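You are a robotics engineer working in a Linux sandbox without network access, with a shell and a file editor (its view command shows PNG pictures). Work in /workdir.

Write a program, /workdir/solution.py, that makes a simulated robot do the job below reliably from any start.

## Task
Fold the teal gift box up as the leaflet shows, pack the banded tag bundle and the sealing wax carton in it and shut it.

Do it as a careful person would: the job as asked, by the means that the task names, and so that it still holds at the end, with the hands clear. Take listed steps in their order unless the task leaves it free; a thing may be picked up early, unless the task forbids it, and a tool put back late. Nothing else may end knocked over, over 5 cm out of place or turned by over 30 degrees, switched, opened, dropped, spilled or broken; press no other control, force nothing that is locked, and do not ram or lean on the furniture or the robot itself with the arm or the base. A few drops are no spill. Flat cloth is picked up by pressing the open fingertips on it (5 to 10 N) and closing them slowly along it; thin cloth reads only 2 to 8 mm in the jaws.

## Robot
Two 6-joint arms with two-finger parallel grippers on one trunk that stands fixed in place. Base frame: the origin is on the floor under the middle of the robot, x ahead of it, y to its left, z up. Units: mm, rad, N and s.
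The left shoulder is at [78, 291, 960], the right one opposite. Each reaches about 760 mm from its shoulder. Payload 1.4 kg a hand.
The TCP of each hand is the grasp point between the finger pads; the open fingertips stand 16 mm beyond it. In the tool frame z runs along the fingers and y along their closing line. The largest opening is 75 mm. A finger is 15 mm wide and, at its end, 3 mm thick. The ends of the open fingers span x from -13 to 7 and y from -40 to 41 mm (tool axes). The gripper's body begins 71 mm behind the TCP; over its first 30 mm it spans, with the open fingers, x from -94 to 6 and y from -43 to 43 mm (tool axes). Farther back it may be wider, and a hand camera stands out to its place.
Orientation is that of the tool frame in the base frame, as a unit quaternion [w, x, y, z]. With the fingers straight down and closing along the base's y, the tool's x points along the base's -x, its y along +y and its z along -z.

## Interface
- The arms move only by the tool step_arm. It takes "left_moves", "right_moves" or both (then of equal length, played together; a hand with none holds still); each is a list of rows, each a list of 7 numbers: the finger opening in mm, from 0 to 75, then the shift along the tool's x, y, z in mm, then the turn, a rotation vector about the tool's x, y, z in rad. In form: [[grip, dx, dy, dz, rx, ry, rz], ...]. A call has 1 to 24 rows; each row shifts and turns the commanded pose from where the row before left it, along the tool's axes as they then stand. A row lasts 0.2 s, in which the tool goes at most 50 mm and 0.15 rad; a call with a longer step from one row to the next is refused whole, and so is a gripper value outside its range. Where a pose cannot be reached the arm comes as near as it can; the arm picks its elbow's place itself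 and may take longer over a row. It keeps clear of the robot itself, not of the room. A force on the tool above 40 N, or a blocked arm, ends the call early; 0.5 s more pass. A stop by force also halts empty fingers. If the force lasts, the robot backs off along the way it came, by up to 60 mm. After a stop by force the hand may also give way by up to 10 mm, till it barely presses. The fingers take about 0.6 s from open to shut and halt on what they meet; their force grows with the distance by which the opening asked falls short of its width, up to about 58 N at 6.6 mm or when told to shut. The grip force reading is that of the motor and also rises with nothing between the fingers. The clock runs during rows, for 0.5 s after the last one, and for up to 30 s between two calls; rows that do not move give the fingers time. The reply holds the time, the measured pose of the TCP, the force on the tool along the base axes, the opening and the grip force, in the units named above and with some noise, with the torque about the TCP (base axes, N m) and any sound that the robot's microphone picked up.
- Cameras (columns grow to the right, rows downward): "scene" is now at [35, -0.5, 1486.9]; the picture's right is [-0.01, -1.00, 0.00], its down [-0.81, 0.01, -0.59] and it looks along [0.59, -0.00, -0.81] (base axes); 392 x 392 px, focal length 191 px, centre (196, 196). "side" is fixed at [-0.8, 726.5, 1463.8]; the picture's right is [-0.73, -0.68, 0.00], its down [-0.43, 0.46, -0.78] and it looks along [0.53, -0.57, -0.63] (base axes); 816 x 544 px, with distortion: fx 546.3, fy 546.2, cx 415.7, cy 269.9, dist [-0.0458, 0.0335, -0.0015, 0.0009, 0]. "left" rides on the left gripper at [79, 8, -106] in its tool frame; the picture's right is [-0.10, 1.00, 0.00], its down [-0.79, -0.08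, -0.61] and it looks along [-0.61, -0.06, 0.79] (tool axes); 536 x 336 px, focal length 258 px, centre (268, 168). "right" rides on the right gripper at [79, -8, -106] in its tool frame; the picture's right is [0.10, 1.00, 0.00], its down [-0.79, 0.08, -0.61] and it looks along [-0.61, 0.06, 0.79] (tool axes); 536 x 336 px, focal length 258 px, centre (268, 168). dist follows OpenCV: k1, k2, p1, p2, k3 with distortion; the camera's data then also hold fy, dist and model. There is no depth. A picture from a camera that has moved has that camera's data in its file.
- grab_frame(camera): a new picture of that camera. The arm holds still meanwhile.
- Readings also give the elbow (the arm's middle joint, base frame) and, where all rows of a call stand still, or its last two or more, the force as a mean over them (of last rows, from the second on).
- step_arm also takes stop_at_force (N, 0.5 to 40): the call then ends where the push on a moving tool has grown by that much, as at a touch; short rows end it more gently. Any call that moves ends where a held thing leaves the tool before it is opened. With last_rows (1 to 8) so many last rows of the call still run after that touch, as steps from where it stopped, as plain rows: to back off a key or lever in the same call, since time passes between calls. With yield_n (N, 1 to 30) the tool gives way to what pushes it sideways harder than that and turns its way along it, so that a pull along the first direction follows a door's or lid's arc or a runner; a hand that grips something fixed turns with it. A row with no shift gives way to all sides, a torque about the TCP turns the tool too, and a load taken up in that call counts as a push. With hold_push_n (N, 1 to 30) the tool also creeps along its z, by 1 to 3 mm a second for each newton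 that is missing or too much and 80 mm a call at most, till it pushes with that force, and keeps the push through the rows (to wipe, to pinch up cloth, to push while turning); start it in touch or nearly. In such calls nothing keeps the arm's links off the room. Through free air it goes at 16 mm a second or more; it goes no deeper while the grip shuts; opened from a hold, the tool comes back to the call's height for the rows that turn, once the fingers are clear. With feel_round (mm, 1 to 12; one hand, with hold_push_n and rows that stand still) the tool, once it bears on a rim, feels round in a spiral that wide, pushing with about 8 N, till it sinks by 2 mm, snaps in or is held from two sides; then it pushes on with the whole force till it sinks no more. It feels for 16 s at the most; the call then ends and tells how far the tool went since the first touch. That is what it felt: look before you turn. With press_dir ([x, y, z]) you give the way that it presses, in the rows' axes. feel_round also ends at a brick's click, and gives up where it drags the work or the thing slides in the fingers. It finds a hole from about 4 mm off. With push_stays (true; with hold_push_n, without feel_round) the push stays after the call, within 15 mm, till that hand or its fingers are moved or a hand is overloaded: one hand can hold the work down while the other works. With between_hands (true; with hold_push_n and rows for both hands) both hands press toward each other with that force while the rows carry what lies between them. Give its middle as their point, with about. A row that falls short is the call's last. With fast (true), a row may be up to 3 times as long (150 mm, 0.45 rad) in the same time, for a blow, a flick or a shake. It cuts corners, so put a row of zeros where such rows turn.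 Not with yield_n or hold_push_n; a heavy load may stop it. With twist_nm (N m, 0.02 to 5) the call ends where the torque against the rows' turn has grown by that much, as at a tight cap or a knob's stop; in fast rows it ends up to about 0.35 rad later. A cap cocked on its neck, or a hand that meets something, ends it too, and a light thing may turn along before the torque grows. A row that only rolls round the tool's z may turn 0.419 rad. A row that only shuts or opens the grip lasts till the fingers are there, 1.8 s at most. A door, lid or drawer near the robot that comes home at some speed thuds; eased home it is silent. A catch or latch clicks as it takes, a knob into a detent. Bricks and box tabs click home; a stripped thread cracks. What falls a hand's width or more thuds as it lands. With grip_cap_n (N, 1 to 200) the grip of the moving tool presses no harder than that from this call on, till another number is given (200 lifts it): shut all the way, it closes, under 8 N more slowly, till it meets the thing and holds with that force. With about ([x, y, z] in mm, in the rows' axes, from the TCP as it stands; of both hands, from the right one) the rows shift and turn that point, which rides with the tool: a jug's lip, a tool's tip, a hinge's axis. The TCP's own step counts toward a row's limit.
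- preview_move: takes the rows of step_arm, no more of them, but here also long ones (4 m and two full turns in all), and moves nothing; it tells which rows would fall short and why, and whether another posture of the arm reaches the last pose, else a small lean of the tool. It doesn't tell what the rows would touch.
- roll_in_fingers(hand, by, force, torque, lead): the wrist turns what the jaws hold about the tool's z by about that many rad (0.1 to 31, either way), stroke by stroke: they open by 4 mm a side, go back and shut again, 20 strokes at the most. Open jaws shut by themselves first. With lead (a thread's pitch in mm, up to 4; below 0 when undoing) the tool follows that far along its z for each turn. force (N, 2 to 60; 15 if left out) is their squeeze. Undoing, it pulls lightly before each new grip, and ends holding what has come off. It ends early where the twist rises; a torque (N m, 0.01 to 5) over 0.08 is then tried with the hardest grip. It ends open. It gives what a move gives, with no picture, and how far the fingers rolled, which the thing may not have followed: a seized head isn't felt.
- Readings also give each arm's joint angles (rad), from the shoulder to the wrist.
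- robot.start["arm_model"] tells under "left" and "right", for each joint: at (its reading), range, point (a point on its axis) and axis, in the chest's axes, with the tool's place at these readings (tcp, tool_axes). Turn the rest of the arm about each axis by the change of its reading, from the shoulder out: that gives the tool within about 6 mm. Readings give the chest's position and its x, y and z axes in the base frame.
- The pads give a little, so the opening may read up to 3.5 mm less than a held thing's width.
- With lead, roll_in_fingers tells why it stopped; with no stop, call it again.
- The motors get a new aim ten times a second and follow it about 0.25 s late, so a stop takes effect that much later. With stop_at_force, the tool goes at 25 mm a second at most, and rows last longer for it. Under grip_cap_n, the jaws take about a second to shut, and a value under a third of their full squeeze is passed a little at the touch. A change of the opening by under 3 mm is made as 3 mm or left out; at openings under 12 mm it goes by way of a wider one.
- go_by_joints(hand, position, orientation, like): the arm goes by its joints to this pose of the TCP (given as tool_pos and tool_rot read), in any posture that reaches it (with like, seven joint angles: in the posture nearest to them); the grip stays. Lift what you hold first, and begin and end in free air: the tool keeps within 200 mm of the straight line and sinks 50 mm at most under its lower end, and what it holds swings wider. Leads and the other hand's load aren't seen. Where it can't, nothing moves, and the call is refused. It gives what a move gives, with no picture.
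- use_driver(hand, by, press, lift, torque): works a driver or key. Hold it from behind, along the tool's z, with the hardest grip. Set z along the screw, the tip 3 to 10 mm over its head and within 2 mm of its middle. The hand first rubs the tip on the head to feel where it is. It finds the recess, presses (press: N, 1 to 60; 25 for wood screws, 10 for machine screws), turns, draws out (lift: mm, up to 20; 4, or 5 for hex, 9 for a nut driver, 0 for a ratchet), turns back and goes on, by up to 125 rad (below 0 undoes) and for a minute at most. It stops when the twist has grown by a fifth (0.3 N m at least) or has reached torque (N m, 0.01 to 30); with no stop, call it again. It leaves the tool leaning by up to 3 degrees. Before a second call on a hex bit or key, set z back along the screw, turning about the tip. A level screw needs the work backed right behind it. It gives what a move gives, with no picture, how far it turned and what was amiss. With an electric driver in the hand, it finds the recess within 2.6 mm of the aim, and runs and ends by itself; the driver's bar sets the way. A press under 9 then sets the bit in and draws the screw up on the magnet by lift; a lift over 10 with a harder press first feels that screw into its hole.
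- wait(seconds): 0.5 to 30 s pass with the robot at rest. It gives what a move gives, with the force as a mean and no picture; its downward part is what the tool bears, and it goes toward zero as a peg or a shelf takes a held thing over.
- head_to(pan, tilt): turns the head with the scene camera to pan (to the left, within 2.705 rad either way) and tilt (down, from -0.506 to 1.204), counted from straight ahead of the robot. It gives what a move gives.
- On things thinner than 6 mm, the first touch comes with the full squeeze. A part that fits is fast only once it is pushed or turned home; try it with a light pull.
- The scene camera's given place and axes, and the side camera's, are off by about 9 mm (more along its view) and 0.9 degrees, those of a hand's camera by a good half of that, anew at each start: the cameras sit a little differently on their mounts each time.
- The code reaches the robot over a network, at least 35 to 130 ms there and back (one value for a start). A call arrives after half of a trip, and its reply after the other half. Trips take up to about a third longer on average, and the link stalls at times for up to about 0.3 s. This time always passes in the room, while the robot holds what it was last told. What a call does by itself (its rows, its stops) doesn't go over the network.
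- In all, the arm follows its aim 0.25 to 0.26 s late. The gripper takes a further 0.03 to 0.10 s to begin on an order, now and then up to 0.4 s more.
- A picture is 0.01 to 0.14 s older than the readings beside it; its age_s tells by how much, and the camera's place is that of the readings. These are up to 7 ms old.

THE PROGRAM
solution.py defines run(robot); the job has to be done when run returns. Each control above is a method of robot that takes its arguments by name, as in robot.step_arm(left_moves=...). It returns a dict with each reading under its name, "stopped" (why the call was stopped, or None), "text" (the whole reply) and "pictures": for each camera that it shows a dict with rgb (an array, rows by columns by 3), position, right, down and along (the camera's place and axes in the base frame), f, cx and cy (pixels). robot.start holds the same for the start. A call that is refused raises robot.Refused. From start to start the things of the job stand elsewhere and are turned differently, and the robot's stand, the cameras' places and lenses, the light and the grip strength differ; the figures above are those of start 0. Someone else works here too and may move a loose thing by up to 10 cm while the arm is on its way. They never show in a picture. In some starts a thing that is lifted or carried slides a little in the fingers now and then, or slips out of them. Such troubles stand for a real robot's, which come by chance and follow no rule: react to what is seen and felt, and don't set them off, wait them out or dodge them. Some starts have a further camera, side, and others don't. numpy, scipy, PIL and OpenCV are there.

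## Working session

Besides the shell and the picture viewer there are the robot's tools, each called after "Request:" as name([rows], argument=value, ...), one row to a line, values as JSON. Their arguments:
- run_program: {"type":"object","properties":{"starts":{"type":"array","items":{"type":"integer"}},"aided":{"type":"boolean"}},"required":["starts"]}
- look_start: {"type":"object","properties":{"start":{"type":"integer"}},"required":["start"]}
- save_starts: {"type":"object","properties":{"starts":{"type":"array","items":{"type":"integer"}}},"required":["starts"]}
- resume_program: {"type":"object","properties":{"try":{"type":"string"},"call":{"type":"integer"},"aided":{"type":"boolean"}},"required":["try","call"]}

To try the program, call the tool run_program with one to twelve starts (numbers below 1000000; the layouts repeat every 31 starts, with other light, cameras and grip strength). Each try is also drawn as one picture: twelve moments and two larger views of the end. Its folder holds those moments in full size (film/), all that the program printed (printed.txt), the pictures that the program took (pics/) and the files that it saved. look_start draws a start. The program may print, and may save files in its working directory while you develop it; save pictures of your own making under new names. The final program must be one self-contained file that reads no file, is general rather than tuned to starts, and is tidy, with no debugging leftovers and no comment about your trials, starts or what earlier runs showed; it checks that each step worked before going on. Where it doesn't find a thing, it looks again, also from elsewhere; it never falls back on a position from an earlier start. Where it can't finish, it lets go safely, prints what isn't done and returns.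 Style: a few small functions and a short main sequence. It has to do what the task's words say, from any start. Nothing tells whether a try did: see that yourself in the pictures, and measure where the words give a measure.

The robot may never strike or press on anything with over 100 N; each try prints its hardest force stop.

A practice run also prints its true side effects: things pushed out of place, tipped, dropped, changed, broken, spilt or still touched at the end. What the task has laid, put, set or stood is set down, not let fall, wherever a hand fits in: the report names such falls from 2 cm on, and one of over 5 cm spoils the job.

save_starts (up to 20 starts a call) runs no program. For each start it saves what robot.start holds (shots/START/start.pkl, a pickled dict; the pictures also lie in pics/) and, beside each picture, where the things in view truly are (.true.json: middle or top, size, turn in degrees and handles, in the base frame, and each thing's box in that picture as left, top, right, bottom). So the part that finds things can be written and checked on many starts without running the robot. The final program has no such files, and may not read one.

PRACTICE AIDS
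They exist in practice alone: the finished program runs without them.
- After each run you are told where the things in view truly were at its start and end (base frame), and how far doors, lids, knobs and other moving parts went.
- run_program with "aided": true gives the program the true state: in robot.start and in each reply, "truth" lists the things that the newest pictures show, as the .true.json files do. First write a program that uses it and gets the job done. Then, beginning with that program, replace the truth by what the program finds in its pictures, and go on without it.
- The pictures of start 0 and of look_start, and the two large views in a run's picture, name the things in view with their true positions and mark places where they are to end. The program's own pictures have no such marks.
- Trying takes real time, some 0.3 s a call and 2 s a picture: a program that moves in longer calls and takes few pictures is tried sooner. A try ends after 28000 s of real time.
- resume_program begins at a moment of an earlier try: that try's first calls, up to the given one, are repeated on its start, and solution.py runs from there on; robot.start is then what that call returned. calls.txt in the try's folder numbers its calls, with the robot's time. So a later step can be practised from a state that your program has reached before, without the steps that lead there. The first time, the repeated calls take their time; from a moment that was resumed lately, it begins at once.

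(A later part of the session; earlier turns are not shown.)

Request:
run_program(starts=[0,2,3,5,9,13,4,14,16,20,23,25], aided=true)

```text
start 0: the program ran to its end; ended at 1101 s after 562 calls; force stops 0; side effects: gift box right side is still touched; picture: runs/059_start0/film.png
truly, at the start (base frame, mm): teal gift box middle [488.0, 198.0, 751.0], turned -12.0 degrees; banded tag bundle middle [687.0, -248.0, 764.0], turned 28.0 degrees; teal gift box inside top [488.0, 200.0, 753.0], turned -12.0 degrees; sealing wax carton middle [644.0, -157.0, 764.0], turned 21.0 degrees; teal gift box left front ear middle [347.0, 113.0, 751.0], turned to -0.0 degrees (shut 90.0, open 0.0); teal gift box left side middle [371.0, 223.0, 751.0], turned to -0.0 degrees (shut 90.0, open 0.0); teal gift box front wall middle [464.0, 88.0, 751.0], turned to -0.0 degrees (shut 90.0, open 0.0); teal gift box wall top middle [458.0, 60.0, 751.0], turned to -0.0 degrees (shut 90.0, open 0.0); teal gift box inner wall middle [452.0, 32.0, 751.0], turned to 0.0 degrees (shut 90.0, open 0.0); teal gift box left back ear middle [394.0, 332.0, 751.0], turned to 0.0 degrees (shut 90.0, open 0.0); teal gift box back wall middle [511.0, 308.0, 751.0], turned to 0.0 degrees (shut 90.0, open 0.0); teal gift box right front ear middle [581.0, 63.0, 751.0], turned to -0.0 degrees (shut 90.0, open 0.0); teal gift box right side middle [605.0, 173.0, 751.0], turned to 0.0 degrees (shut 90.0, open 0.0); teal gift box left lid wing middle [428.0, 439.0, 751.0], turned to 0.0 degrees (shut 90.0, open 0.0); teal gift box lid middle [534.0, 412.0, 751.0], turned to 0.0 degrees (shut 90.0, open 0.0); teal gift box right back ear middle [628.0, 282.0, 751.0], turned to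 0.0 degrees (shut 90.0, open 0.0)
truly, at the end (base frame, mm): teal gift box middle [474.0, 38.0, 751.0], turned 16.0 degrees; banded tag bundle middle [687.0, -248.0, 764.0], turned 28.0 degrees; teal gift box inside top [473.0, 40.0, 753.0], turned 16.0 degrees; sealing wax carton middle [644.0, -157.0, 764.0], turned 21.0 degrees; teal gift box right side middle [564.0, 64.0, 777.0], turned to 89.6 degrees (shut 90.0, open 0.0); teal gift box right back ear middle [514.0, 139.0, 777.0], turned to 84.3 degrees (shut 90.0, open 0.0); teal gift box wall top middle [507.0, -77.0, 794.0], turned to 24.5 degrees (shut 90.0, open 0.0); teal gift box inner wall middle [500.0, -55.0, 806.0], turned to 85.4 degrees (shut 90.0, open 0.0); teal gift box front wall middle [502.0, -61.0, 771.0], turned to 50.8 degrees (shut 90.0, open 0.0); teal gift box back wall middle [443.0, 146.0, 751.0], turned to 0.0 degrees (shut 90.0, open 0.0); teal gift box left front ear middle [431.0, -65.0, 781.0], turned to 80.7 degrees (shut 90.0, open 0.0); teal gift box right front ear middle [560.0, -26.0, 777.0], turned to 87.0 degrees (shut 90.0, open 0.0); teal gift box left back ear middle [383.0, 100.0, 781.0], turned to 87.2 degrees (shut 90.0, open 0.0); teal gift box right lid wing middle [518.0, 282.0, 752.0], turned to 1.3 degrees (shut 90.0, open 0.0); small order board middle [666.0, -203.0, 753.0], turned 25.0 degrees; teal gift box left side middle [379.0, 11.0, 777.0], turned to 80.4 degrees (shut 90.0, open 0.0)
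truly, parts that move: teal gift box left front ear turns from 90 (shut) to 0 (open) degrees: -0 at the start, -8.7 to 146 on the way, 80.7 at the end; teal gift box left side turns from 90 (shut) to 0 (open) degrees: -0 at the start, -0 to 138.8 on the way, 80.4 at the end; teal gift box front wall turns from 90 (shut) to 0 (open) degrees: -0 at the start, -0.1 to 90.6 on the way, 50.8 at the end; teal gift box wall top turns from 90 (shut) to 0 (open) degrees: -0 at the start, -0.7 to 58.8 on the way, 24.5 at the end; teal gift box inner wall turns from 90 (shut) to 0 (open) degrees: 0 at the start, 0 to 155.6 on the way, 85.4 at the end; teal gift box left back ear turns from 90 (shut) to 0 (open) degrees: 0 at the start, -8.7 to 158.5 on the way, 87.2 at the end; teal gift box back wall turns from 90 (shut) to 0 (open) degrees: 0 at the start, -0.9 to 6.4 on the way, 0 at the end; teal gift box right front ear turns from 90 (shut) to 0 (open) degrees: -0 at the start, -11.1 to 140.8 on the way, 87 at the end
py", line 884, in picture
    picture = dict(self.robot.grab_frame(camera=camera)['pictures'][camera], name=camera)
                   ~~~~~~~~~~~~~~~~~~~~~^^^^^^^^^^^^^^^
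  File "solution.py", line 2162, in call
    if s.t>LIMIT: raise TimeoutError
                  ^^^^^^^^^^^^^^^^^^
TimeoutError

real 4299 sim 1101

start 2: the program ran to its end; ended at 1102 s after 535 calls; force stops 1, the hardest at 40 N; side effects: none; picture: runs/059_start2/film.png
truly, at the start (base frame, mm): teal gift box middle [399.0, 111.0, 751.0], turned 20.0 degrees; banded tag bundle middle [461.0, -191.0, 764.0], turned 178.0 degrees; teal gift box inside top [398.0, 113.0, 753.0], turned 20.0 degrees; sealing wax carton middle [453.0, -291.0, 764.0], turned 171.0 degrees; teal gift box left side middle [286.0, 70.0, 751.0], turned to 0.0 degrees (shut 90.0, open 0.0); teal gift box left back ear middle [248.0, 176.0, 751.0], turned to 0.0 degrees (shut 90.0, open 0.0); teal gift box back wall middle [360.0, 217.0, 751.0], turned to -0.0 degrees (shut 90.0, open 0.0); teal gift box left front ear middle [325.0, -35.0, 751.0], turned to -0.0 degrees (shut 90.0, open 0.0); teal gift box front wall middle [437.0, 6.0, 751.0], turned to -0.0 degrees (shut 90.0, open 0.0); teal gift box wall top middle [447.0, -21.0, 751.0], turned to -0.0 degrees (shut 90.0, open 0.0); teal gift box left lid wing middle [220.0, 283.0, 751.0], turned to 0.0 degrees (shut 90.0, open 0.0); teal gift box right side middle [511.0, 152.0, 751.0], turned to 0.0 degrees (shut 90.0, open 0.0); teal gift box lid middle [324.0, 317.0, 751.0], turned to 0.0 degrees (shut 90.0, open 0.0); teal gift box right back ear middle [473.0, 257.0, 751.0], turned to 0.0 degrees (shut 90.0, open 0.0); teal gift box inner wall middle [457.0, -48.0, 751.0], turned to 0.0 degrees (shut 90.0, open 0.0); teal gift box right front ear middle [549.0, 46.0, 751.0], turned to -0.0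 degrees (shut 90.0, open 0.0)
truly, at the end (base frame, mm): teal gift box middle [420.0, 121.0, 752.0], turned 2.0 degrees; banded tag bundle middle [461.0, -191.0, 764.0], turned 178.0 degrees; teal gift box inside top [419.0, 122.0, 753.0], turned 2.0 degrees; sealing wax carton middle [453.0, -291.0, 764.0], turned 171.0 degrees; teal gift box wall top middle [423.0, 2.0, 795.0], turned to 31.8 degrees (shut 90.0, open 0.0); teal gift box left back ear middle [346.0, 206.0, 782.0], turned to 82.0 degrees (shut 90.0, open 0.0); teal gift box left side middle [321.0, 117.0, 777.0], turned to 79.5 degrees (shut 90.0, open 0.0); teal gift box inner wall middle [423.0, 25.0, 807.0], turned to 76.5 degrees (shut 90.0, open 0.0); teal gift box front wall middle [423.0, 18.0, 772.0], turned to 51.5 degrees (shut 90.0, open 0.0); teal gift box left front ear middle [352.0, 31.0, 782.0], turned to 81.9 degrees (shut 90.0, open 0.0); teal gift box right front ear middle [492.0, 35.0, 781.0], turned to 79.8 degrees (shut 90.0, open 0.0); teal gift box back wall middle [416.0, 233.0, 752.0], turned to -0.0 degrees (shut 90.0, open 0.0); teal gift box right back ear middle [487.0, 208.0, 781.0], turned to 86.5 degrees (shut 90.0, open 0.0); teal gift box left lid wing middle [303.0, 340.0, 752.0], turned to 1.3 degrees (shut 90.0, open 0.0); teal gift box right side middle [518.0, 124.0, 777.0], turned to 80.4 degrees (shut 90.0, open 0.0); teal gift box lid middle [412.0, 340.0, 751.0], turned to 0.0 degrees (shut 90.0, open 0.0)
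truly, parts that move: teal gift box left side turns from 90 (shut) to 0 (open) degrees: 0 at the start, 0 to 138.8 on the way, 79.5 at the end; teal gift box left back ear turns from 90 (shut) to 0 (open) degrees: 0 at the start, -8.7 to 161 on the way, 82 at the end; teal gift box back wall turns from 90 (shut) to 0 (open) degrees: -0 at the start, -0.8 to 4.5 on the way, -0 at the end; teal gift box left front ear turns from 90 (shut) to 0 (open) degrees: -0 at the start, -8.7 to 144.1 on the way, 81.9 at the end; teal gift box front wall turns from 90 (shut) to 0 (open) degrees: -0 at the start, -1.7 to 91.1 on the way, 51.5 at the end; teal gift box wall top turns from 90 (shut) to 0 (open) degrees: -0 at the start, -3.7 to 58.9 on the way, 31.8 at the end; teal gift box left lid wing turns from 90 (shut) to 0 (open) degrees: 0 at the start, 0 to 2.7 on the way, 1.3 at the end; teal gift box right side turns from 90 (shut) to 0 (open) degrees: 0 at the start, 0 to 140.2 on the way, 80.4 at the end
rm(**{h + '_moves': r[i:i + 24] for h, r in rows.items()}, **options))
              ~~~~~~~~~~~~~~~~~~~^^^^^^^^^^^^^^^^^^^^^^^^^^^^^^^^^^^^^^^^^^^^^^^^^^^^^^^^^^^^^^^^^^^
  File "solution.py", line 2162, in call
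    if s.t>LIMIT: raise TimeoutError
                  ^^^^^^^^^^^^^^^^^^
TimeoutError

real 4064 sim 1102

start 3: the program ran to its end; ended at 983 s after 515 calls; force stops 1, the hardest at 40 N; side effects: none; picture: runs/059_start3/film.png
truly, at the start (base frame, mm): teal gift box middle [408.0, 242.0, 751.0], turned 26.0 degrees; banded tag bundle middle [555.0, -130.0, 764.0], turned 146.0 degrees; teal gift box inside top [408.0, 244.0, 753.0], turned 26.0 degrees; sealing wax carton middle [495.0, -210.0, 764.0], turned 139.0 degrees; teal gift box back wall middle [359.0, 343.0, 751.0], turned to 0.0 degrees (shut 90.0, open 0.0); teal gift box left side middle [301.0, 190.0, 751.0], turned to 0.0 degrees (shut 90.0, open 0.0); teal gift box left back ear middle [252.0, 290.0, 751.0], turned to 0.0 degrees (shut 90.0, open 0.0); teal gift box right side middle [516.0, 294.0, 751.0], turned to -0.0 degrees (shut 90.0, open 0.0); teal gift box right back ear middle [467.0, 395.0, 751.0], turned to 0.0 degrees (shut 90.0, open 0.0); teal gift box front wall middle [457.0, 141.0, 751.0], turned to -0.0 degrees (shut 90.0, open 0.0); teal gift box lid middle [313.0, 439.0, 751.0], turned to 0.0 degrees (shut 90.0, open 0.0); teal gift box left front ear middle [350.0, 89.0, 751.0], turned to -0.0 degrees (shut 90.0, open 0.0); teal gift box left lid wing middle [213.0, 395.0, 751.0], turned to 0.0 degrees (shut 90.0, open 0.0); teal gift box wall top middle [470.0, 115.0, 751.0], turned to -0.0 degrees (shut 90.0, open 0.0); teal gift box right lid wing middle [410.0, 490.0, 751.0], turned to 0.0 degrees (shut 90.0, open 0.0); teal gift box inner wall middle [482.0, 90.0, 751.0], turned to 0.0 degrees (shut 90.0, open 0.0)
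truly, at the end (base frame, mm): teal gift box middle [444.0, 80.0, 752.0], turned 3.0 degrees; banded tag bundle middle [555.0, -130.0, 764.0], turned 146.0 degrees; teal gift box inside top [444.0, 82.0, 753.0], turned 3.0 degrees; sealing wax carton middle [495.0, -210.0, 764.0], turned 139.0 degrees; teal gift box lid flap middle [428.0, 402.0, 752.0], turned to 0.4 degrees (shut 90.0, open 0.0); teal gift box left lid wing middle [324.0, 297.0, 752.0], turned to 1.3 degrees (shut 90.0, open 0.0); teal gift box lid middle [433.0, 299.0, 751.0], turned to 0.0 degrees (shut 90.0, open 0.0); teal gift box right lid wing middle [542.0, 308.0, 752.0], turned to 1.0 degrees (shut 90.0, open 0.0); teal gift box back wall middle [439.0, 193.0, 752.0], turned to -0.0 degrees (shut 90.0, open 0.0); small order board middle [525.0, -170.0, 753.0], turned 143.0 degrees
truly, parts that move: teal gift box back wall turns from 90 (shut) to 0 (open) degrees: 0 at the start, -0.3 to 2.9 on the way, -0 at the end; teal gift box left side turns from 90 (shut) to 0 (open) degrees: 0 at the start, 0 to 138.4 on the way, 87.3 at the end; teal gift box left back ear turns from 90 (shut) to 0 (open) degrees: 0 at the start, -7.8 to 158.1 on the way, 69.9 at the end; teal gift box right side turns from 90 (shut) to 0 (open) degrees: -0 at the start, -0 to 139.6 on the way, 87.3 at the end; teal gift box right back ear turns from 90 (shut) to 0 (open) degrees: 0 at the start, -10.6 to 159.8 on the way, 85.5 at the end; teal gift box front wall turns from 90 (shut) to 0 (open) degrees: -0 at the start, -0.1 to 91.3 on the way, 82.9 at the end; teal gift box lid turns from 90 (shut) to 0 (open) degrees: 0 at the start, -0.1 to 1.9 on the way, 0 at the end; teal gift box left front ear turns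 from 90 (shut) to 0 (open) degrees: -0 at the start, -7.9 to 149 on the way, 88.9 at the end
TROUBLE the inner wall does not lock
real 3803 sim 983

start 5: the program ran to its end; ended at 960 s after 505 calls; force stops 2, the hardest at 40 N; side effects: none; picture: runs/059_start5/film.png
truly, at the start (base frame, mm): teal gift box middle [475.0, 209.0, 751.0], turned 36.0 degrees; banded tag bundle middle [375.0, -126.0, 764.0], turned -130.0 degrees; teal gift box inside top [474.0, 211.0, 753.0], turned 36.0 degrees; sealing wax carton middle [449.0, -194.0, 764.0], turned -137.0 degrees; teal gift box left back ear middle [313.0, 230.0, 751.0], turned to 0.0 degrees (shut 90.0, open 0.0); teal gift box left side middle [378.0, 140.0, 751.0], turned to 0.0 degrees (shut 90.0, open 0.0); teal gift box back wall middle [409.0, 301.0, 751.0], turned to -0.0 degrees (shut 90.0, open 0.0); teal gift box left lid wing middle [256.0, 326.0, 751.0], turned to 0.0 degrees (shut 90.0, open 0.0); teal gift box lid middle [347.0, 387.0, 751.0], turned to 0.0 degrees (shut 90.0, open 0.0); teal gift box left front ear middle [443.0, 48.0, 751.0], turned to -0.0 degrees (shut 90.0, open 0.0); teal gift box front wall middle [540.0, 118.0, 751.0], turned to -0.0 degrees (shut 90.0, open 0.0); teal gift box right back ear middle [507.0, 370.0, 751.0], turned to 0.0 degrees (shut 90.0, open 0.0); teal gift box wall top middle [557.0, 95.0, 751.0], turned to -0.0 degrees (shut 90.0, open 0.0); teal gift box right side middle [572.0, 279.0, 751.0], turned to 0.0 degrees (shut 90.0, open 0.0); teal gift box inner wall middle [574.0, 72.0, 751.0], turned to -0.0 degrees (shut 90.0, open 0.0); teal gift box right lid wing middle [434.0, 454.0, 751.0], turned to 0.0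 degrees (shut 90.0, open 0.0)
truly, at the end (base frame, mm): teal gift box middle [460.0, 119.0, 752.0], turned 14.0 degrees; banded tag bundle middle [375.0, -126.0, 764.0], turned -130.0 degrees; teal gift box inside top [460.0, 121.0, 753.0], turned 14.0 degrees; sealing wax carton middle [449.0, -194.0, 764.0], turned -136.0 degrees; teal gift box lid flap middle [381.0, 431.0, 752.0], turned to 0.8 degrees (shut 90.0, open 0.0); teal gift box left lid wing middle [300.0, 308.0, 752.0], turned to 1.4 degrees (shut 90.0, open 0.0); teal gift box lid middle [406.0, 332.0, 751.0], turned to 0.0 degrees (shut 90.0, open 0.0); teal gift box right lid wing middle [511.0, 362.0, 752.0], turned to 1.3 degrees (shut 90.0, open 0.0); teal gift box left back ear middle [372.0, 184.0, 781.0], turned to 87.4 degrees (shut 90.0, open 0.0); teal gift box back wall middle [433.0, 228.0, 752.0], turned to -0.0 degrees (shut 90.0, open 0.0); small order board middle [412.0, -160.0, 753.0], turned -133.0 degrees; teal gift box right back ear middle [508.0, 227.0, 782.0], turned to 69.7 degrees (shut 90.0, open 0.0)
truly, parts that move: teal gift box left back ear turns from 90 (shut) to 0 (open) degrees: 0 at the start, -11.7 to 160.1 on the way, 87.4 at the end; teal gift box left side turns from 90 (shut) to 0 (open) degrees: 0 at the start, 0 to 140.3 on the way, 87.9 at the end; teal gift box back wall turns from 90 (shut) to 0 (open) degrees: -0 at the start, -1.8 to 5.6 on the way, -0 at the end; teal gift box left lid wing turns from 90 (shut) to 0 (open) degrees: 0 at the start, 0 to 1.6 on the way, 1.4 at the end; teal gift box lid turns from 90 (shut) to 0 (open) degrees: 0 at the start, -0.1 to 2.5 on the way, 0 at the end; teal gift box left front ear turns from 90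 (shut) to 0 (open) degrees: -0 at the start, -11.7 to 142.1 on the way, 88.8 at the end; teal gift box front wall turns from 90 (shut) to 0 (open) degrees: -0 at the start, -0.1 to 92.1 on the way, 81.7 at the end; teal gift box right back ear turns from 90 (shut) to 0 (open) degrees: 0 at the start, -7.5 to 159.4 on the way, 69.7 at the end
TROUBLE the inner wall does not lock
real 3795 sim 960

start 9: the program ran to its end; ended at 927 s after 473 calls; force stops 0; side effects: none; picture: runs/059_start9/film.png
truly, at the start (base frame, mm): teal gift box middle [402.0, 113.0, 751.0], turned 22.0 degrees; banded tag bundle middle [328.0, -292.0, 764.0], turned -4.0 degrees; teal gift box inside top [402.0, 114.0, 753.0], turned 22.0 degrees; sealing wax carton middle [341.0, -193.0, 764.0], turned -11.0 degrees; teal gift box lid flap middle [281.0, 411.0, 751.0], turned to 0.0 degrees (shut 90.0, open 0.0); teal gift box lid middle [320.0, 316.0, 751.0], turned to 0.0 degrees (shut 90.0, open 0.0); small order board middle [334.0, -242.0, 753.0], turned -7.0 degrees; teal gift box left front ear middle [334.0, -37.0, 751.0], turned to -0.0 degrees (shut 90.0, open 0.0); teal gift box right lid wing middle [420.0, 360.0, 751.0], turned to 0.0 degrees (shut 90.0, open 0.0); teal gift box left lid wing middle [217.0, 278.0, 751.0], turned to 0.0 degrees (shut 90.0, open 0.0); teal gift box inner wall middle [466.0, -44.0, 751.0], turned to -0.0 degrees (shut 90.0, open 0.0); teal gift box wall top middle [455.0, -18.0, 751.0], turned to -0.0 degrees (shut 90.0, open 0.0); teal gift box front wall middle [444.0, 9.0, 751.0], turned to -0.0 degrees (shut 90.0, open 0.0); teal gift box left side middle [291.0, 68.0, 751.0], turned to 0.0 degrees (shut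 90.0, open 0.0); teal gift box back wall middle [360.0, 217.0, 751.0], turned to -0.0 degrees (shut 90.0, open 0.0); teal gift box right back ear middle [471.0, 261.0, 751.0], turned to 0.0 degrees (shut 90.0, open 0.0)
truly, at the end (base frame, mm): teal gift box middle [429.0, 72.0, 752.0], turned 10.0 degrees; banded tag bundle middle [328.0, -292.0, 764.0], turned -4.0 degrees; teal gift box inside top [429.0, 74.0, 753.0], turned 10.0 degrees; sealing wax carton middle [341.0, -193.0, 764.0], turned -11.0 degrees; teal gift box lid flap middle [372.0, 389.0, 752.0], turned to 0.4 degrees (shut 90.0, open 0.0); small order board middle [334.0, -242.0, 753.0], turned -7.0 degrees; teal gift box left lid wing middle [282.0, 272.0, 752.0], turned to 1.4 degrees (shut 90.0, open 0.0); teal gift box lid middle [390.0, 288.0, 751.0], turned to 0.0 degrees (shut 90.0, open 0.0); teal gift box right lid wing middle [497.0, 310.0, 752.0], turned to 1.3 degrees (shut 90.0, open 0.0); teal gift box back wall middle [409.0, 183.0, 752.0], turned to -0.0 degrees (shut 90.0, open 0.0)
truly, parts that move: teal gift box lid flap turns from 90 (shut) to 0 (open) degrees: 0 at the start, 0 to 0.4 on the way, 0.4 at the end; teal gift box lid turns from 90 (shut) to 0 (open) degrees: 0 at the start, -0.1 to 3 on the way, 0 at the end; teal gift box left front ear turns from 90 (shut) to 0 (open) degrees: -0 at the start, -12.3 to 144 on the way, 88.9 at the end; teal gift box right lid wing turns from 90 (shut) to 0 (open) degrees: 0 at the start, 0 to 1.7 on the way, 1.3 at the end; teal gift box left lid wing turns from 90 (shut) to 0 (open) degrees: 0 at the start, 0 to 1.7 on the way, 1.4 at the end; teal gift box inner wall turns from 90 (shut) to 0 (open) degrees: -0 at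 the start, -0 to 155.3 on the way, 102.1 at the end; teal gift box wall top turns from 90 (shut) to 0 (open) degrees: -0 at the start, -1.2 to 59.3 on the way, 24.4 at the end; teal gift box front wall turns from 90 (shut) to 0 (open) degrees: -0 at the start, -0.1 to 90.7 on the way, 81.9 at the end
TROUBLE the inner wall does not lock
real 3786 sim 927

start 13: the program ran to its end; ended at 929 s after 482 calls; force stops 0; side effects: none; picture: runs/059_start13/film.png
truly, at the start (base frame, mm): teal gift box middle [380.0, 128.0, 751.0], turned 9.0 degrees; banded tag bundle middle [536.0, -221.0, 764.0], turned 6.0 degrees; teal gift box inside top [380.0, 129.0, 753.0], turned 9.0 degrees; sealing wax carton middle [531.0, -121.0, 764.0], turned -1.0 degrees; teal gift box left side middle [262.0, 109.0, 751.0], turned to -0.0 degrees (shut 90.0, open 0.0); teal gift box left front ear middle [279.0, -2.0, 751.0], turned to -0.0 degrees (shut 90.0, open 0.0); teal gift box left back ear middle [245.0, 220.0, 751.0], turned to 0.0 degrees (shut 90.0, open 0.0); teal gift box front wall middle [397.0, 17.0, 751.0], turned to -0.0 degrees (shut 90.0, open 0.0); teal gift box back wall middle [363.0, 239.0, 751.0], turned to -0.0 degrees (shut 90.0, open 0.0); teal gift box wall top middle [402.0, -12.0, 751.0], turned to -0.0 degrees (shut 90.0, open 0.0); teal gift box inner wall middle [406.0, -40.0, 751.0], turned to -0.0 degrees (shut 90.0, open 0.0); teal gift box left lid wing middle [238.0, 331.0, 751.0], turned to 0.0 degrees (shut 90.0, open 0.0); teal gift box right side middle [498.0, 146.0, 751.0], turned to 0.0 degrees (shut 90.0, open 0.0); teal gift box lid middle [346.0, 344.0, 751.0], turned to 0.0 degrees (shut 90.0,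 open 0.0); teal gift box right front ear middle [515.0, 35.0, 751.0], turned to -0.0 degrees (shut 90.0, open 0.0); teal gift box right back ear middle [481.0, 257.0, 751.0], turned to 0.0 degrees (shut 90.0, open 0.0)
truly, at the end (base frame, mm): teal gift box middle [422.0, 119.0, 752.0], turned 29.0 degrees; banded tag bundle middle [536.0, -221.0, 764.0], turned 6.0 degrees; teal gift box inside top [421.0, 120.0, 753.0], turned 29.0 degrees; sealing wax carton middle [531.0, -121.0, 764.0], turned -1.0 degrees; teal gift box lid flap middle [265.0, 399.0, 752.0], turned to 0.2 degrees (shut 90.0, open 0.0); teal gift box lid middle [315.0, 310.0, 752.0], turned to -0.0 degrees (shut 90.0, open 0.0); teal gift box right lid wing middle [409.0, 366.0, 752.0], turned to 1.4 degrees (shut 90.0, open 0.0); teal gift box left lid wing middle [218.0, 259.0, 752.0], turned to 0.7 degrees (shut 90.0, open 0.0); teal gift box back wall middle [367.0, 217.0, 752.0], turned to 0.0 degrees (shut 90.0, open 0.0); small order board middle [534.0, -171.0, 753.0], turned 3.0 degrees
truly, parts that move: teal gift box left side turns from 90 (shut) to 0 (open) degrees: -0 at the start, -0 to 140.4 on the way, 82.1 at the end; teal gift box left front ear turns from 90 (shut) to 0 (open) degrees: -0 at the start, -12 to 142.6 on the way, 81.2 at the end; teal gift box left back ear turns from 90 (shut) to 0 (open) degrees: 0 at the start, -12 to 161.5 on the way, 88.7 at the end; teal gift box front wall turns from 90 (shut) to 0 (open) degrees: -0 at the start, -0.1 to 90.9 on the way, 51.9 at the end; teal gift box back wall turns from 90 (shut) to 0 (open) degrees: -0 at the start, -0.4 to 3.2 on the way, 0 at the end; teal gift box wall top turns from 90 (shut) to 0 (open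) degrees: -0 at the start, -1.5 to 58.5 on the way, 28.8 at the end; teal gift box inner wall turns from 90 (shut) to 0 (open) degrees: -0 at the start, -0 to 155 on the way, 82.4 at the end; teal gift box left lid wing turns from 90 (shut) to 0 (open) degrees: 0 at the start, 0 to 0.7 on the way, 0.7 at the end
TROUBLE the inner wall does not lock
real 3697 sim 929

start 4: the program ran to its end; ended at 1100 s after 534 calls; force stops 1, the hardest at 40 N; side effects: none; picture: runs/059_start4/film.png
truly, at the start (base frame, mm): teal gift box middle [383.0, 219.0, 751.0], turned 9.0 degrees; banded tag bundle middle [605.0, -25.0, 764.0], turned 137.0 degrees; teal gift box inside top [382.0, 221.0, 753.0], turned 9.0 degrees; sealing wax carton middle [533.0, -95.0, 764.0], turned 130.0 degrees; teal gift box left side middle [264.0, 201.0, 751.0], turned to 0.0 degrees (shut 90.0, open 0.0); teal gift box front wall middle [399.0, 108.0, 751.0], turned to -0.0 degrees (shut 90.0, open 0.0); teal gift box left front ear middle [281.0, 90.0, 751.0], turned to -0.0 degrees (shut 90.0, open 0.0); teal gift box back wall middle [366.0, 330.0, 751.0], turned to -0.0 degrees (shut 90.0, open 0.0); teal gift box left back ear middle [248.0, 311.0, 751.0], turned to 0.0 degrees (shut 90.0, open 0.0); teal gift box wall top middle [404.0, 79.0, 751.0], turned to -0.0 degrees (shut 90.0, open 0.0); teal gift box right side middle [501.0, 237.0, 751.0], turned to 0.0 degrees (shut 90.0, open 0.0); teal gift box inner wall middle [408.0, 51.0, 751.0], turned to -0.0 degrees (shut 90.0, open 0.0); teal gift box right front ear middle [518.0, 126.0, 751.0], turned to -0.0 degrees (shut 90.0, open 0.0); teal gift box right back ear middle [484.0, 347.0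, 751.0], turned to 0.0 degrees (shut 90.0, open 0.0); teal gift box lid middle [350.0, 436.0, 751.0], turned to 0.0 degrees (shut 90.0, open 0.0); teal gift box left lid wing middle [241.0, 423.0, 751.0], turned to 0.0 degrees (shut 90.0, open 0.0)
truly, at the end (base frame, mm): teal gift box middle [347.0, 101.0, 752.0], turned -24.0 degrees; banded tag bundle middle [605.0, -25.0, 764.0], turned 137.0 degrees; teal gift box inside top [348.0, 103.0, 753.0], turned -24.0 degrees; sealing wax carton middle [533.0, -95.0, 764.0], turned 130.0 degrees; teal gift box inner wall middle [308.0, 13.0, 808.0], turned to 84.0 degrees (shut 90.0, open 0.0); teal gift box wall top middle [299.0, -7.0, 795.0], turned to 22.4 degrees (shut 90.0, open 0.0); teal gift box front wall middle [305.0, 8.0, 772.0], turned to 52.2 degrees (shut 90.0, open 0.0); teal gift box right back ear middle [445.0, 151.0, 781.0], turned to 86.4 degrees (shut 90.0, open 0.0); teal gift box right front ear middle [376.0, -2.0, 781.0], turned to 90.0 degrees (shut 90.0, open 0.0); teal gift box right side middle [436.0, 62.0, 777.0], turned to 82.0 degrees (shut 90.0, open 0.0); teal gift box left front ear middle [249.0, 49.0, 781.0], turned to 81.5 degrees (shut 90.0, open 0.0); teal gift box left side middle [258.0, 141.0, 777.0], turned to 82.3 degrees (shut 90.0, open 0.0); teal gift box back wall middle [393.0, 204.0, 752.0], turned to -0.0 degrees (shut 90.0, open 0.0); teal gift box left back ear middle [318.0, 207.0, 781.0], turned to 86.9 degrees (shut 90.0, open 0.0); teal gift box right lid wing middle [538.0, 260.0, 752.0], turned to 1.4 degrees (shut 90.0, open 0.0); teal gift box lid middle [436.0, 302.0, 751.0], turned to 0.0 degrees (shut 90.0, open 0.0)
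truly, parts that move: teal gift box left side turns from 90 (shut) to 0 (open) degrees: 0 at the start, 0 to 141.7 on the way, 82.3 at the end; teal gift box front wall turns from 90 (shut) to 0 (open) degrees: -0 at the start, -0.4 to 91.2 on the way, 52.2 at the end; teal gift box left front ear turns from 90 (shut) to 0 (open) degrees: -0 at the start, -14.8 to 141.2 on the way, 81.5 at the end; teal gift box back wall turns from 90 (shut) to 0 (open) degrees: -0 at the start, -0.5 to 5.3 on the way, -0 at the end; teal gift box left back ear turns from 90 (shut) to 0 (open) degrees: 0 at the start, -14.8 to 156.1 on the way, 86.9 at the end; teal gift box wall top turns from 90 (shut) to 0 (open) degrees: -0 at the start, -4.6 to 58.2 on the way, 22.4 at the end; teal gift box right side turns from 90 (shut) to 0 (open) degrees: 0 at the start, 0 to 139.8 on the way, 82 at the end; teal gift box inner wall turns from 90 (shut) to 0 (open) degrees: -0 at the start, -0 to 155.7 on the way, 84 at the end
py", line 884, in picture
    picture = dict(self.robot.grab_frame(camera=camera)['pictures'][camera], name=camera)
                   ~~~~~~~~~~~~~~~~~~~~~^^^^^^^^^^^^^^^
  File "solution.py", line 2162, in call
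    if s.t>LIMIT: raise TimeoutError
                  ^^^^^^^^^^^^^^^^^^
TimeoutError

real 4237 sim 1100

start 14: the program ran to its end; ended at 1101 s after 556 calls; force stops 0; side effects: gift box right side is still touched; picture: runs/059_start14/film.png
truly, at the start (base frame, mm): teal gift box middle [499.0, 108.0, 751.0], turned 5.0 degrees; banded tag bundle middle [751.0, -150.0, 764.0], turned 80.0 degrees; teal gift box inside top [499.0, 109.0, 753.0], turned 5.0 degrees; sealing wax carton middle [653.0, -127.0, 764.0], turned 73.0 degrees; teal gift box left side middle [380.0, 98.0, 751.0], turned to 0.0 degrees (shut 90.0, open 0.0); teal gift box left back ear middle [371.0, 210.0, 751.0], turned to 0.0 degrees (shut 90.0, open 0.0); teal gift box left front ear middle [389.0, -14.0, 751.0], turned to -0.0 degrees (shut 90.0, open 0.0); teal gift box left lid wing middle [373.0, 321.0, 751.0], turned to 0.0 degrees (shut 90.0, open 0.0); teal gift box back wall middle [490.0, 220.0, 751.0], turned to -0.0 degrees (shut 90.0, open 0.0); teal gift box inner wall middle [513.0, -61.0, 751.0], turned to -0.0 degrees (shut 90.0, open 0.0); teal gift box wall top middle [511.0, -33.0, 751.0], turned to -0.0 degrees (shut 90.0, open 0.0); teal gift box front wall middle [508.0, -4.0, 751.0], turned to -0.0 degrees (shut 90.0, open 0.0); teal gift box lid middle [482.0, 326.0, 751.0], turned to 0.0 degrees (shut 90.0, open 0.0); teal gift box right side middle [619.0, 117.0, 751.0], turned to 0.0 degrees (shut 90.0, open 0.0); teal gift box right back ear middle [610.0, 229.0, 751.0], turned to 0.0 degrees (shut 90.0, open 0.0); teal gift box right front ear middle [627.0, 5.0, 751.0], turned to -0.0 degrees (shut 90.0, open 0.0)
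truly, at the end (base frame, mm): teal gift box middle [471.0, 70.0, 751.0], turned 12.0 degrees; banded tag bundle middle [751.0, -150.0, 764.0], turned 80.0 degrees; teal gift box inside top [471.0, 71.0, 753.0], turned 12.0 degrees; sealing wax carton middle [653.0, -127.0, 764.0], turned 73.0 degrees; teal gift box inner wall middle [491.0, -23.0, 805.0], turned to 83.3 degrees (shut 90.0, open 0.0); teal gift box right back ear middle [518.0, 167.0, 778.0], turned to 86.0 degrees (shut 90.0, open 0.0); teal gift box right side middle [564.0, 90.0, 777.0], turned to 87.1 degrees (shut 90.0, open 0.0); teal gift box wall top middle [496.0, -46.0, 795.0], turned to 28.7 degrees (shut 90.0, open 0.0); teal gift box front wall middle [493.0, -30.0, 772.0], turned to 52.0 degrees (shut 90.0, open 0.0); teal gift box left front ear middle [423.0, -30.0, 780.0], turned to 81.8 degrees (shut 90.0, open 0.0); teal gift box right front ear middle [554.0, 0.0, 778.0], turned to 85.1 degrees (shut 90.0, open 0.0); teal gift box back wall middle [447.0, 179.0, 752.0], turned to 0.0 degrees (shut 90.0, open 0.0); teal gift box left side middle [376.0, 49.0, 777.0], turned to 82.8 degrees (shut 90.0, open 0.0); teal gift box left back ear middle [385.0, 139.0, 780.0], turned to 84.6 degrees (shut 90.0, open 0.0); teal gift box right lid wing middle [531.0, 310.0, 752.0], turned to 1.4 degrees (shut 90.0, open 0.0); teal gift box lid middle [424.0, 284.0, 752.0], turned to -0.0 degrees (shut 90.0, open 0.0)
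truly, parts that move: teal gift box left side turns from 90 (shut) to 0 (open) degrees: 0 at the start, 0 to 140 on the way, 82.8 at the end; teal gift box left back ear turns from 90 (shut) to 0 (open) degrees: 0 at the start, -11.1 to 154.2 on the way, 84.6 at the end; teal gift box left front ear turns from 90 (shut) to 0 (open) degrees: -0 at the start, -11.1 to 149.2 on the way, 81.8 at the end; teal gift box left lid wing turns from 90 (shut) to 0 (open) degrees: 0 at the start, 0 to 0.6 on the way, 0.6 at the end; teal gift box back wall turns from 90 (shut) to 0 (open) degrees: -0 at the start, -0.2 to 4.2 on the way, 0 at the end; teal gift box inner wall turns from 90 (shut) to 0 (open) degrees: -0 at the start, -0 to 154.7 on the way, 83.3 at the end; teal gift box wall top turns from 90 (shut) to 0 (open) degrees: -0 at the start, -1.5 to 58.8 on the way, 28.7 at the end; teal gift box front wall turns from 90 (shut) to 0 (open) degrees: -0 at the start, -0.1 to 90.6 on the way, 52 at the end
rm(**{h + '_moves': r[i:i + 24] for h, r in rows.items()}, **options))
              ~~~~~~~~~~~~~~~~~~~^^^^^^^^^^^^^^^^^^^^^^^^^^^^^^^^^^^^^^^^^^^^^^^^^^^^^^^^^^^^^^^^^^^
  File "solution.py", line 2162, in call
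    if s.t>LIMIT: raise TimeoutError
                  ^^^^^^^^^^^^^^^^^^
TimeoutError

real 4053 sim 1101

start 16: the program ran to its end; ended at 1062 s after 548 calls; force stops 3, the hardest at 40 N; side effects: none; picture: runs/059_start16/film.png
truly, at the start (base frame, mm): teal gift box middle [499.0, 264.0, 751.0], turned 17.0 degrees; banded tag bundle middle [566.0, -94.0, 764.0], turned 17.0 degrees; teal gift box inside top [499.0, 265.0, 753.0], turned 17.0 degrees; sealing wax carton middle [542.0, 3.0, 764.0], turned 10.0 degrees; teal gift box left lid wing middle [328.0, 444.0, 751.0], turned to 0.0 degrees (shut 90.0, open 0.0); teal gift box lid flap middle [403.0, 571.0, 751.0], turned to 0.0 degrees (shut 90.0, open 0.0); teal gift box lid middle [434.0, 473.0, 751.0], turned to 0.0 degrees (shut 90.0, open 0.0); teal gift box left back ear middle [352.0, 335.0, 751.0], turned to 0.0 degrees (shut 90.0, open 0.0); teal gift box back wall middle [466.0, 371.0, 751.0], turned to -0.0 degrees (shut 90.0, open 0.0); teal gift box right lid wing middle [537.0, 509.0, 751.0], turned to 0.0 degrees (shut 90.0, open 0.0); teal gift box left side middle [385.0, 228.0, 751.0], turned to 0.0 degrees (shut 90.0, open 0.0); teal gift box right back ear middle [580.0, 406.0, 751.0], turned to 0.0 degrees (shut 90.0, open 0.0)
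truly, at the end (base frame, mm): teal gift box middle [455.0, 95.0, 755.0], turned 16.0 degrees; banded tag bundle middle [571.0, -99.0, 764.0], turned 18.0 degrees; teal gift box inside top [455.0, 97.0, 757.0], turned 16.0 degrees; sealing wax carton middle [549.0, -7.0, 764.0], turned 15.0 degrees; teal gift box lid flap middle [364.0, 404.0, 752.0], turned to 0.7 degrees (shut 90.0, open 0.0); teal gift box left lid wing middle [287.0, 278.0, 752.0], turned to 1.3 degrees (shut 90.0, open 0.0); teal gift box lid middle [393.0, 306.0, 752.0], turned to 0.5 degrees (shut 90.0, open 0.0); teal gift box right lid wing middle [497.0, 340.0, 752.0], turned to 1.4 degrees (shut 90.0, open 0.0); teal gift box back wall middle [423.0, 203.0, 752.0], turned to 1.6 degrees (shut 90.0, open 0.0); teal gift box left back ear middle [364.0, 158.0, 781.0], turned to 86.2 degrees (shut 90.0, open 0.0); teal gift box right back ear middle [497.0, 202.0, 781.0], turned to 77.2 degrees (shut 90.0, open 0.0)
truly, parts that move: teal gift box left lid wing turns from 90 (shut) to 0 (open) degrees: 0 at the start, 0 to 1.9 on the way, 1.3 at the end; teal gift box lid flap turns from 90 (shut) to 0 (open) degrees: 0 at the start, 0 to 0.7 on the way, 0.7 at the end; teal gift box lid turns from 90 (shut) to 0 (open) degrees: 0 at the start, -0.2 to 3.3 on the way, 0.5 at the end; teal gift box left back ear turns from 90 (shut) to 0 (open) degrees: 0 at the start, -13.3 to 154.7 on the way, 86.2 at the end; teal gift box back wall turns from 90 (shut) to 0 (open) degrees: -0 at the start, -0.7 to 8.1 on the way, 1.6 at the end; teal gift box right lid wing turns from 90 (shut) to 0 (open) degrees: 0 at the start, 0 to 3.2 on the way, 1.4 at the end; teal gift box left side turns from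 90 (shut) to 0 (open) degrees: 0 at the start, 0 to 141 on the way, 85 at the end; teal gift box right back ear turns from 90 (shut) to 0 (open) degrees: 0 at the start, -12.1 to 157.7 on the way, 77.2 at the end
TROUBLE the inner wall does not lock
real 4105 sim 1062

start 20: the program ran to its end; ended at 1104 s after 549 calls; force stops 1, the hardest at 40 N; side effects: none; picture: runs/059_start20/film.png
truly, at the start (base frame, mm): teal gift box middle [365.0, 286.0, 751.0], turned 32.0 degrees; banded tag bundle middle [547.0, -63.0, 764.0], turned 163.0 degrees; teal gift box inside top [364.0, 287.0, 753.0], turned 32.0 degrees; sealing wax carton middle [512.0, -157.0, 764.0], turned 156.0 degrees; teal gift box left side middle [263.0, 222.0, 751.0], turned to 0.0 degrees (shut 90.0, open 0.0); teal gift box front wall middle [424.0, 191.0, 751.0], turned to -0.0 degrees (shut 90.0, open 0.0); teal gift box left front ear middle [323.0, 127.0, 751.0], turned to -0.0 degrees (shut 90.0, open 0.0); teal gift box back wall middle [305.0, 381.0, 751.0], turned to 0.0 degrees (shut 90.0, open 0.0); teal gift box wall top middle [440.0, 166.0, 751.0], turned to 0.0 degrees (shut 90.0, open 0.0); teal gift box left back ear middle [204.0, 317.0, 751.0], turned to 0.0 degrees (shut 90.0, open 0.0); teal gift box right side middle [466.0, 349.0, 751.0], turned to -0.0 degrees (shut 90.0, open 0.0); teal gift box inner wall middle [455.0, 142.0, 751.0], turned to 0.0 degrees (shut 90.0, open 0.0); teal gift box right front ear middle [526.0, 254.0, 751.0], turned to -0.0 degrees (shut 90.0, open 0.0); teal gift box right back ear middle [407.0, 444.0, 751.0], turned to 0.0 degrees (shut 90.0, open 0.0); teal gift box lid middle [248.0, 472.0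, 751.0], turned to 0.0 degrees (shut 90.0, open 0.0); teal gift box left lid wing middle [154.0, 416.0, 751.0], turned to 0.0 degrees (shut 90.0, open 0.0)
truly, at the end (base frame, mm): teal gift box middle [314.0, 160.0, 752.0], turned -20.0 degrees; banded tag bundle middle [548.0, -63.0, 764.0], turned 162.0 degrees; teal gift box inside top [314.0, 162.0, 753.0], turned -20.0 degrees; teal gift box inner wall middle [282.0, 70.0, 808.0], turned to 80.2 degrees (shut 90.0, open 0.0); teal gift box wall top middle [274.0, 48.0, 795.0], turned to 25.6 degrees (shut 90.0, open 0.0); teal gift box right side middle [406.0, 127.0, 777.0], turned to 80.9 degrees (shut 90.0, open 0.0); teal gift box left side middle [221.0, 193.0, 777.0], turned to 80.3 degrees (shut 90.0, open 0.0); teal gift box right back ear middle [409.0, 217.0, 781.0], turned to 85.0 degrees (shut 90.0, open 0.0); teal gift box left back ear middle [276.0, 263.0, 781.0], turned to 86.9 degrees (shut 90.0, open 0.0); teal gift box back wall middle [352.0, 266.0, 752.0], turned to -0.0 degrees (shut 90.0, open 0.0); teal gift box left lid wing middle [286.0, 406.0, 752.0], turned to 1.3 degrees (shut 90.0, open 0.0); teal gift box lid flap middle [422.0, 463.0, 752.0], turned to 0.7 degrees (shut 90.0, open 0.0); teal gift box lid middle [388.0, 367.0, 751.0], turned to 0.0 degrees (shut 90.0, open 0.0); small order board middle [530.0, -110.0, 753.0], turned 159.0 degrees; teal gift box right lid wing middle [492.0, 333.0, 752.0], turned to 1.3 degrees (shut 90.0, open 0.0); leaflet middle [696.0, 253.0, 883.0], turned -79.0 degrees
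truly, parts that move: teal gift box left side turns from 90 (shut) to 0 (open) degrees: 0 at the start, 0 to 139.3 on the way, 80.3 at the end; teal gift box front wall turns from 90 (shut) to 0 (open) degrees: -0 at the start, -2.4 to 90.7 on the way, 52 at the end; teal gift box left front ear turns from 90 (shut) to 0 (open) degrees: -0 at the start, -9.7 to 147.4 on the way, 89.1 at the end; teal gift box back wall turns from 90 (shut) to 0 (open) degrees: 0 at the start, -1.6 to 4.5 on the way, -0 at the end; teal gift box wall top turns from 90 (shut) to 0 (open) degrees: 0 at the start, -4.5 to 58.5 on the way, 25.6 at the end; teal gift box left back ear turns from 90 (shut) to 0 (open) degrees: 0 at the start, -9.7 to 160.3 on the way, 86.9 at the end; teal gift box right side turns from 90 (shut) to 0 (open) degrees: -0 at the start, -0 to 139 on the way, 80.9 at the end; teal gift box inner wall turns from 90 (shut) to 0 (open) degrees: 0 at the start, 0 to 154.9 on the way, 80.2 at the end
TROUBLE the inner wall does not lock
rm(**{h + '_moves': r[i:i + 24] for h, r in rows.items()}, **options))
              ~~~~~~~~~~~~~~~~~~~^^^^^^^^^^^^^^^^^^^^^^^^^^^^^^^^^^^^^^^^^^^^^^^^^^^^^^^^^^^^^^^^^^^
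  File "solution.py", line 2162, in call
    if s.t>LIMIT: raise TimeoutError
                  ^^^^^^^^^^^^^^^^^^
TimeoutError

real 4230 sim 1104

start 23: the program ran to its end; ended at 164 s after 97 calls; force stops 0; side effects: none; picture: runs/059_start23/film.png
truly, at the start (base frame, mm): teal gift box middle [534.0, 102.0, 751.0], turned 20.0 degrees; banded tag bundle middle [604.0, -312.0, 764.0], turned 14.0 degrees; teal gift box inside top [534.0, 104.0, 753.0], turned 20.0 degrees; sealing wax carton middle [585.0, -214.0, 764.0], turned 7.0 degrees; teal gift box lid flap middle [424.0, 405.0, 751.0], turned to 0.0 degrees (shut 90.0, open 0.0); teal gift box left lid wing middle [355.0, 274.0, 751.0], turned to 0.0 degrees (shut 90.0, open 0.0); teal gift box lid middle [459.0, 308.0, 751.0], turned to 0.0 degrees (shut 90.0, open 0.0); teal gift box left back ear middle [384.0, 167.0, 751.0], turned to 0.0 degrees (shut 90.0, open 0.0); teal gift box right lid wing middle [561.0, 349.0, 751.0], turned to 0.0 degrees (shut 90.0, open 0.0); teal gift box back wall middle [496.0, 208.0, 751.0], turned to -0.0 degrees (shut 90.0, open 0.0); teal gift box right back ear middle [608.0, 248.0, 751.0], turned to 0.0 degrees (shut 90.0, open 0.0)
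truly, at the end (base frame, mm): teal gift box middle [551.0, 180.0, 751.0], turned 14.0 degrees; banded tag bundle middle [604.0, -312.0, 764.0], turned 14.0 degrees; teal gift box inside top [551.0, 182.0, 753.0], turned 14.0 degrees; sealing wax carton middle [585.0, -214.0, 764.0], turned 7.0 degrees; teal gift box left lid wing middle [391.0, 370.0, 752.0], turned to 0.0 degrees (shut 90.0, open 0.0); teal gift box lid flap middle [474.0, 493.0, 752.0], turned to 0.0 degrees (shut 90.0, open 0.0); teal gift box lid middle [498.0, 393.0, 752.0], turned to -0.0 degrees (shut 90.0, open 0.0); teal gift box left back ear middle [408.0, 260.0, 752.0], turned to 0.1 degrees (shut 90.0, open 0.0); small order board middle [595.0, -263.0, 753.0], turned 11.0 degrees; teal gift box back wall middle [524.0, 289.0, 752.0], turned to 0.0 degrees (shut 90.0, open 0.0); teal gift box right lid wing middle [604.0, 423.0, 752.0], turned to 0.0 degrees (shut 90.0, open 0.0)
truly, parts that move: teal gift box lid flap turns from 90 (shut) to 0 (open) degrees: 0 at the start, 0 to 0 on the way, 0 at the end; teal gift box left lid wing turns from 90 (shut) to 0 (open) degrees: 0 at the start, 0 to 0 on the way, 0 at the end; teal gift box lid turns from 90 (shut) to 0 (open) degrees: 0 at the start, 0 to 0 on the way, -0 at the end; teal gift box left back ear turns from 90 (shut) to 0 (open) degrees: 0 at the start, 0 to 0.1 on the way, 0.1 at the end; teal gift box right lid wing turns from 90 (shut) to 0 (open) degrees: 0 at the start, 0 to 0 on the way, 0 at the end; teal gift box back wall turns from 90 (shut) to 0 (open) degrees: -0 at the start, -0 to -0 on the way, 0 at the end; teal gift box right back ear turns from 90 (shut) to 0 (open) degrees: 0 at the start, 0 to 0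 on the way, 0 at the end; teal gift box left front ear turns from 90 (shut) to 0 (open) degrees: -0 at the start, -0 to 0.1 on the way, 0.1 at the end
TROUBLE the box cannot be found
real 517 sim 164

start 25: the program ran to its end; ended at 1054 s after 550 calls; force stops 0; side effects: none; picture: runs/059_start25/film.png
truly, at the start (base frame, mm): teal gift box middle [538.0, 129.0, 751.0], turned 25.0 degrees; banded tag bundle middle [557.0, -242.0, 764.0], turned -147.0 degrees; teal gift box inside top [538.0, 130.0, 753.0], turned 25.0 degrees; sealing wax carton middle [606.0, -329.0, 764.0], turned -154.0 degrees; teal gift box lid flap middle [404.0, 421.0, 751.0], turned to -0.0 degrees (shut 90.0, open 0.0); teal gift box left lid wing middle [346.0, 286.0, 751.0], turned to 0.0 degrees (shut 90.0, open 0.0); teal gift box lid middle [447.0, 328.0, 751.0], turned to 0.0 degrees (shut 90.0, open 0.0); teal gift box right lid wing middle [545.0, 377.0, 751.0], turned to 0.0 degrees (shut 90.0, open 0.0); teal gift box left back ear middle [383.0, 181.0, 751.0], turned to 0.0 degrees (shut 90.0, open 0.0); teal gift box back wall middle [492.0, 231.0, 751.0], turned to -0.0 degrees (shut 90.0, open 0.0); teal gift box right back ear middle [600.0, 280.0, 751.0], turned to 0.0 degrees (shut 90.0, open 0.0); teal gift box left side middle [430.0, 79.0, 751.0], turned to 0.0 degrees (shut 90.0, open 0.0)
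truly, at the end (base frame, mm): teal gift box middle [458.0, 60.0, 752.0], turned 23.0 degrees; banded tag bundle middle [557.0, -242.0, 764.0], turned -147.0 degrees; teal gift box inside top [458.0, 62.0, 753.0], turned 23.0 degrees; sealing wax carton middle [606.0, -329.0, 764.0], turned -154.0 degrees; teal gift box lid flap middle [331.0, 356.0, 752.0], turned to 0.1 degrees (shut 90.0, open 0.0); teal gift box lid middle [372.0, 262.0, 752.0], turned to -0.0 degrees (shut 90.0, open 0.0); teal gift box left lid wing middle [270.0, 222.0, 752.0], turned to 0.1 degrees (shut 90.0, open 0.0); teal gift box right lid wing middle [471.0, 308.0, 752.0], turned to 1.3 degrees (shut 90.0, open 0.0); small order board middle [582.0, -285.0, 753.0], turned -150.0 degrees; teal gift box back wall middle [414.0, 163.0, 752.0], turned to 0.0 degrees (shut 90.0, open 0.0)
truly, parts that move: teal gift box lid flap turns from 90 (shut) to 0 (open) degrees: -0 at the start, -0 to 0.1 on the way, 0.1 at the end; teal gift box left lid wing turns from 90 (shut) to 0 (open) degrees: 0 at the start, 0 to 0.1 on the way, 0.1 at the end; teal gift box lid turns from 90 (shut) to 0 (open) degrees: 0 at the start, -0.7 to 1.5 on the way, -0 at the end; teal gift box right lid wing turns from 90 (shut) to 0 (open) degrees: 0 at the start, 0 to 1.7 on the way, 1.3 at the end; teal gift box left back ear turns from 90 (shut) to 0 (open) degrees: 0 at the start, -13.5 to 161.4 on the way, 87.9 at the end; teal gift box back wall turns from 90 (shut) to 0 (open) degrees: -0 at the start, -0.4 to 4.6 on the way, 0 at the end; teal gift box right back ear turns from 90 (shut) to 0 (open) degrees: 0 at the start, -9 to 158.6 on the way, 87.4 at the end; teal gift box left side turns from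 90 (shut) to 0 (open) degrees: 0 at the start, 0 to 140.9 on the way, 82 at the end
TROUBLE the inner wall does not lock
real 3954 sim 1054
```

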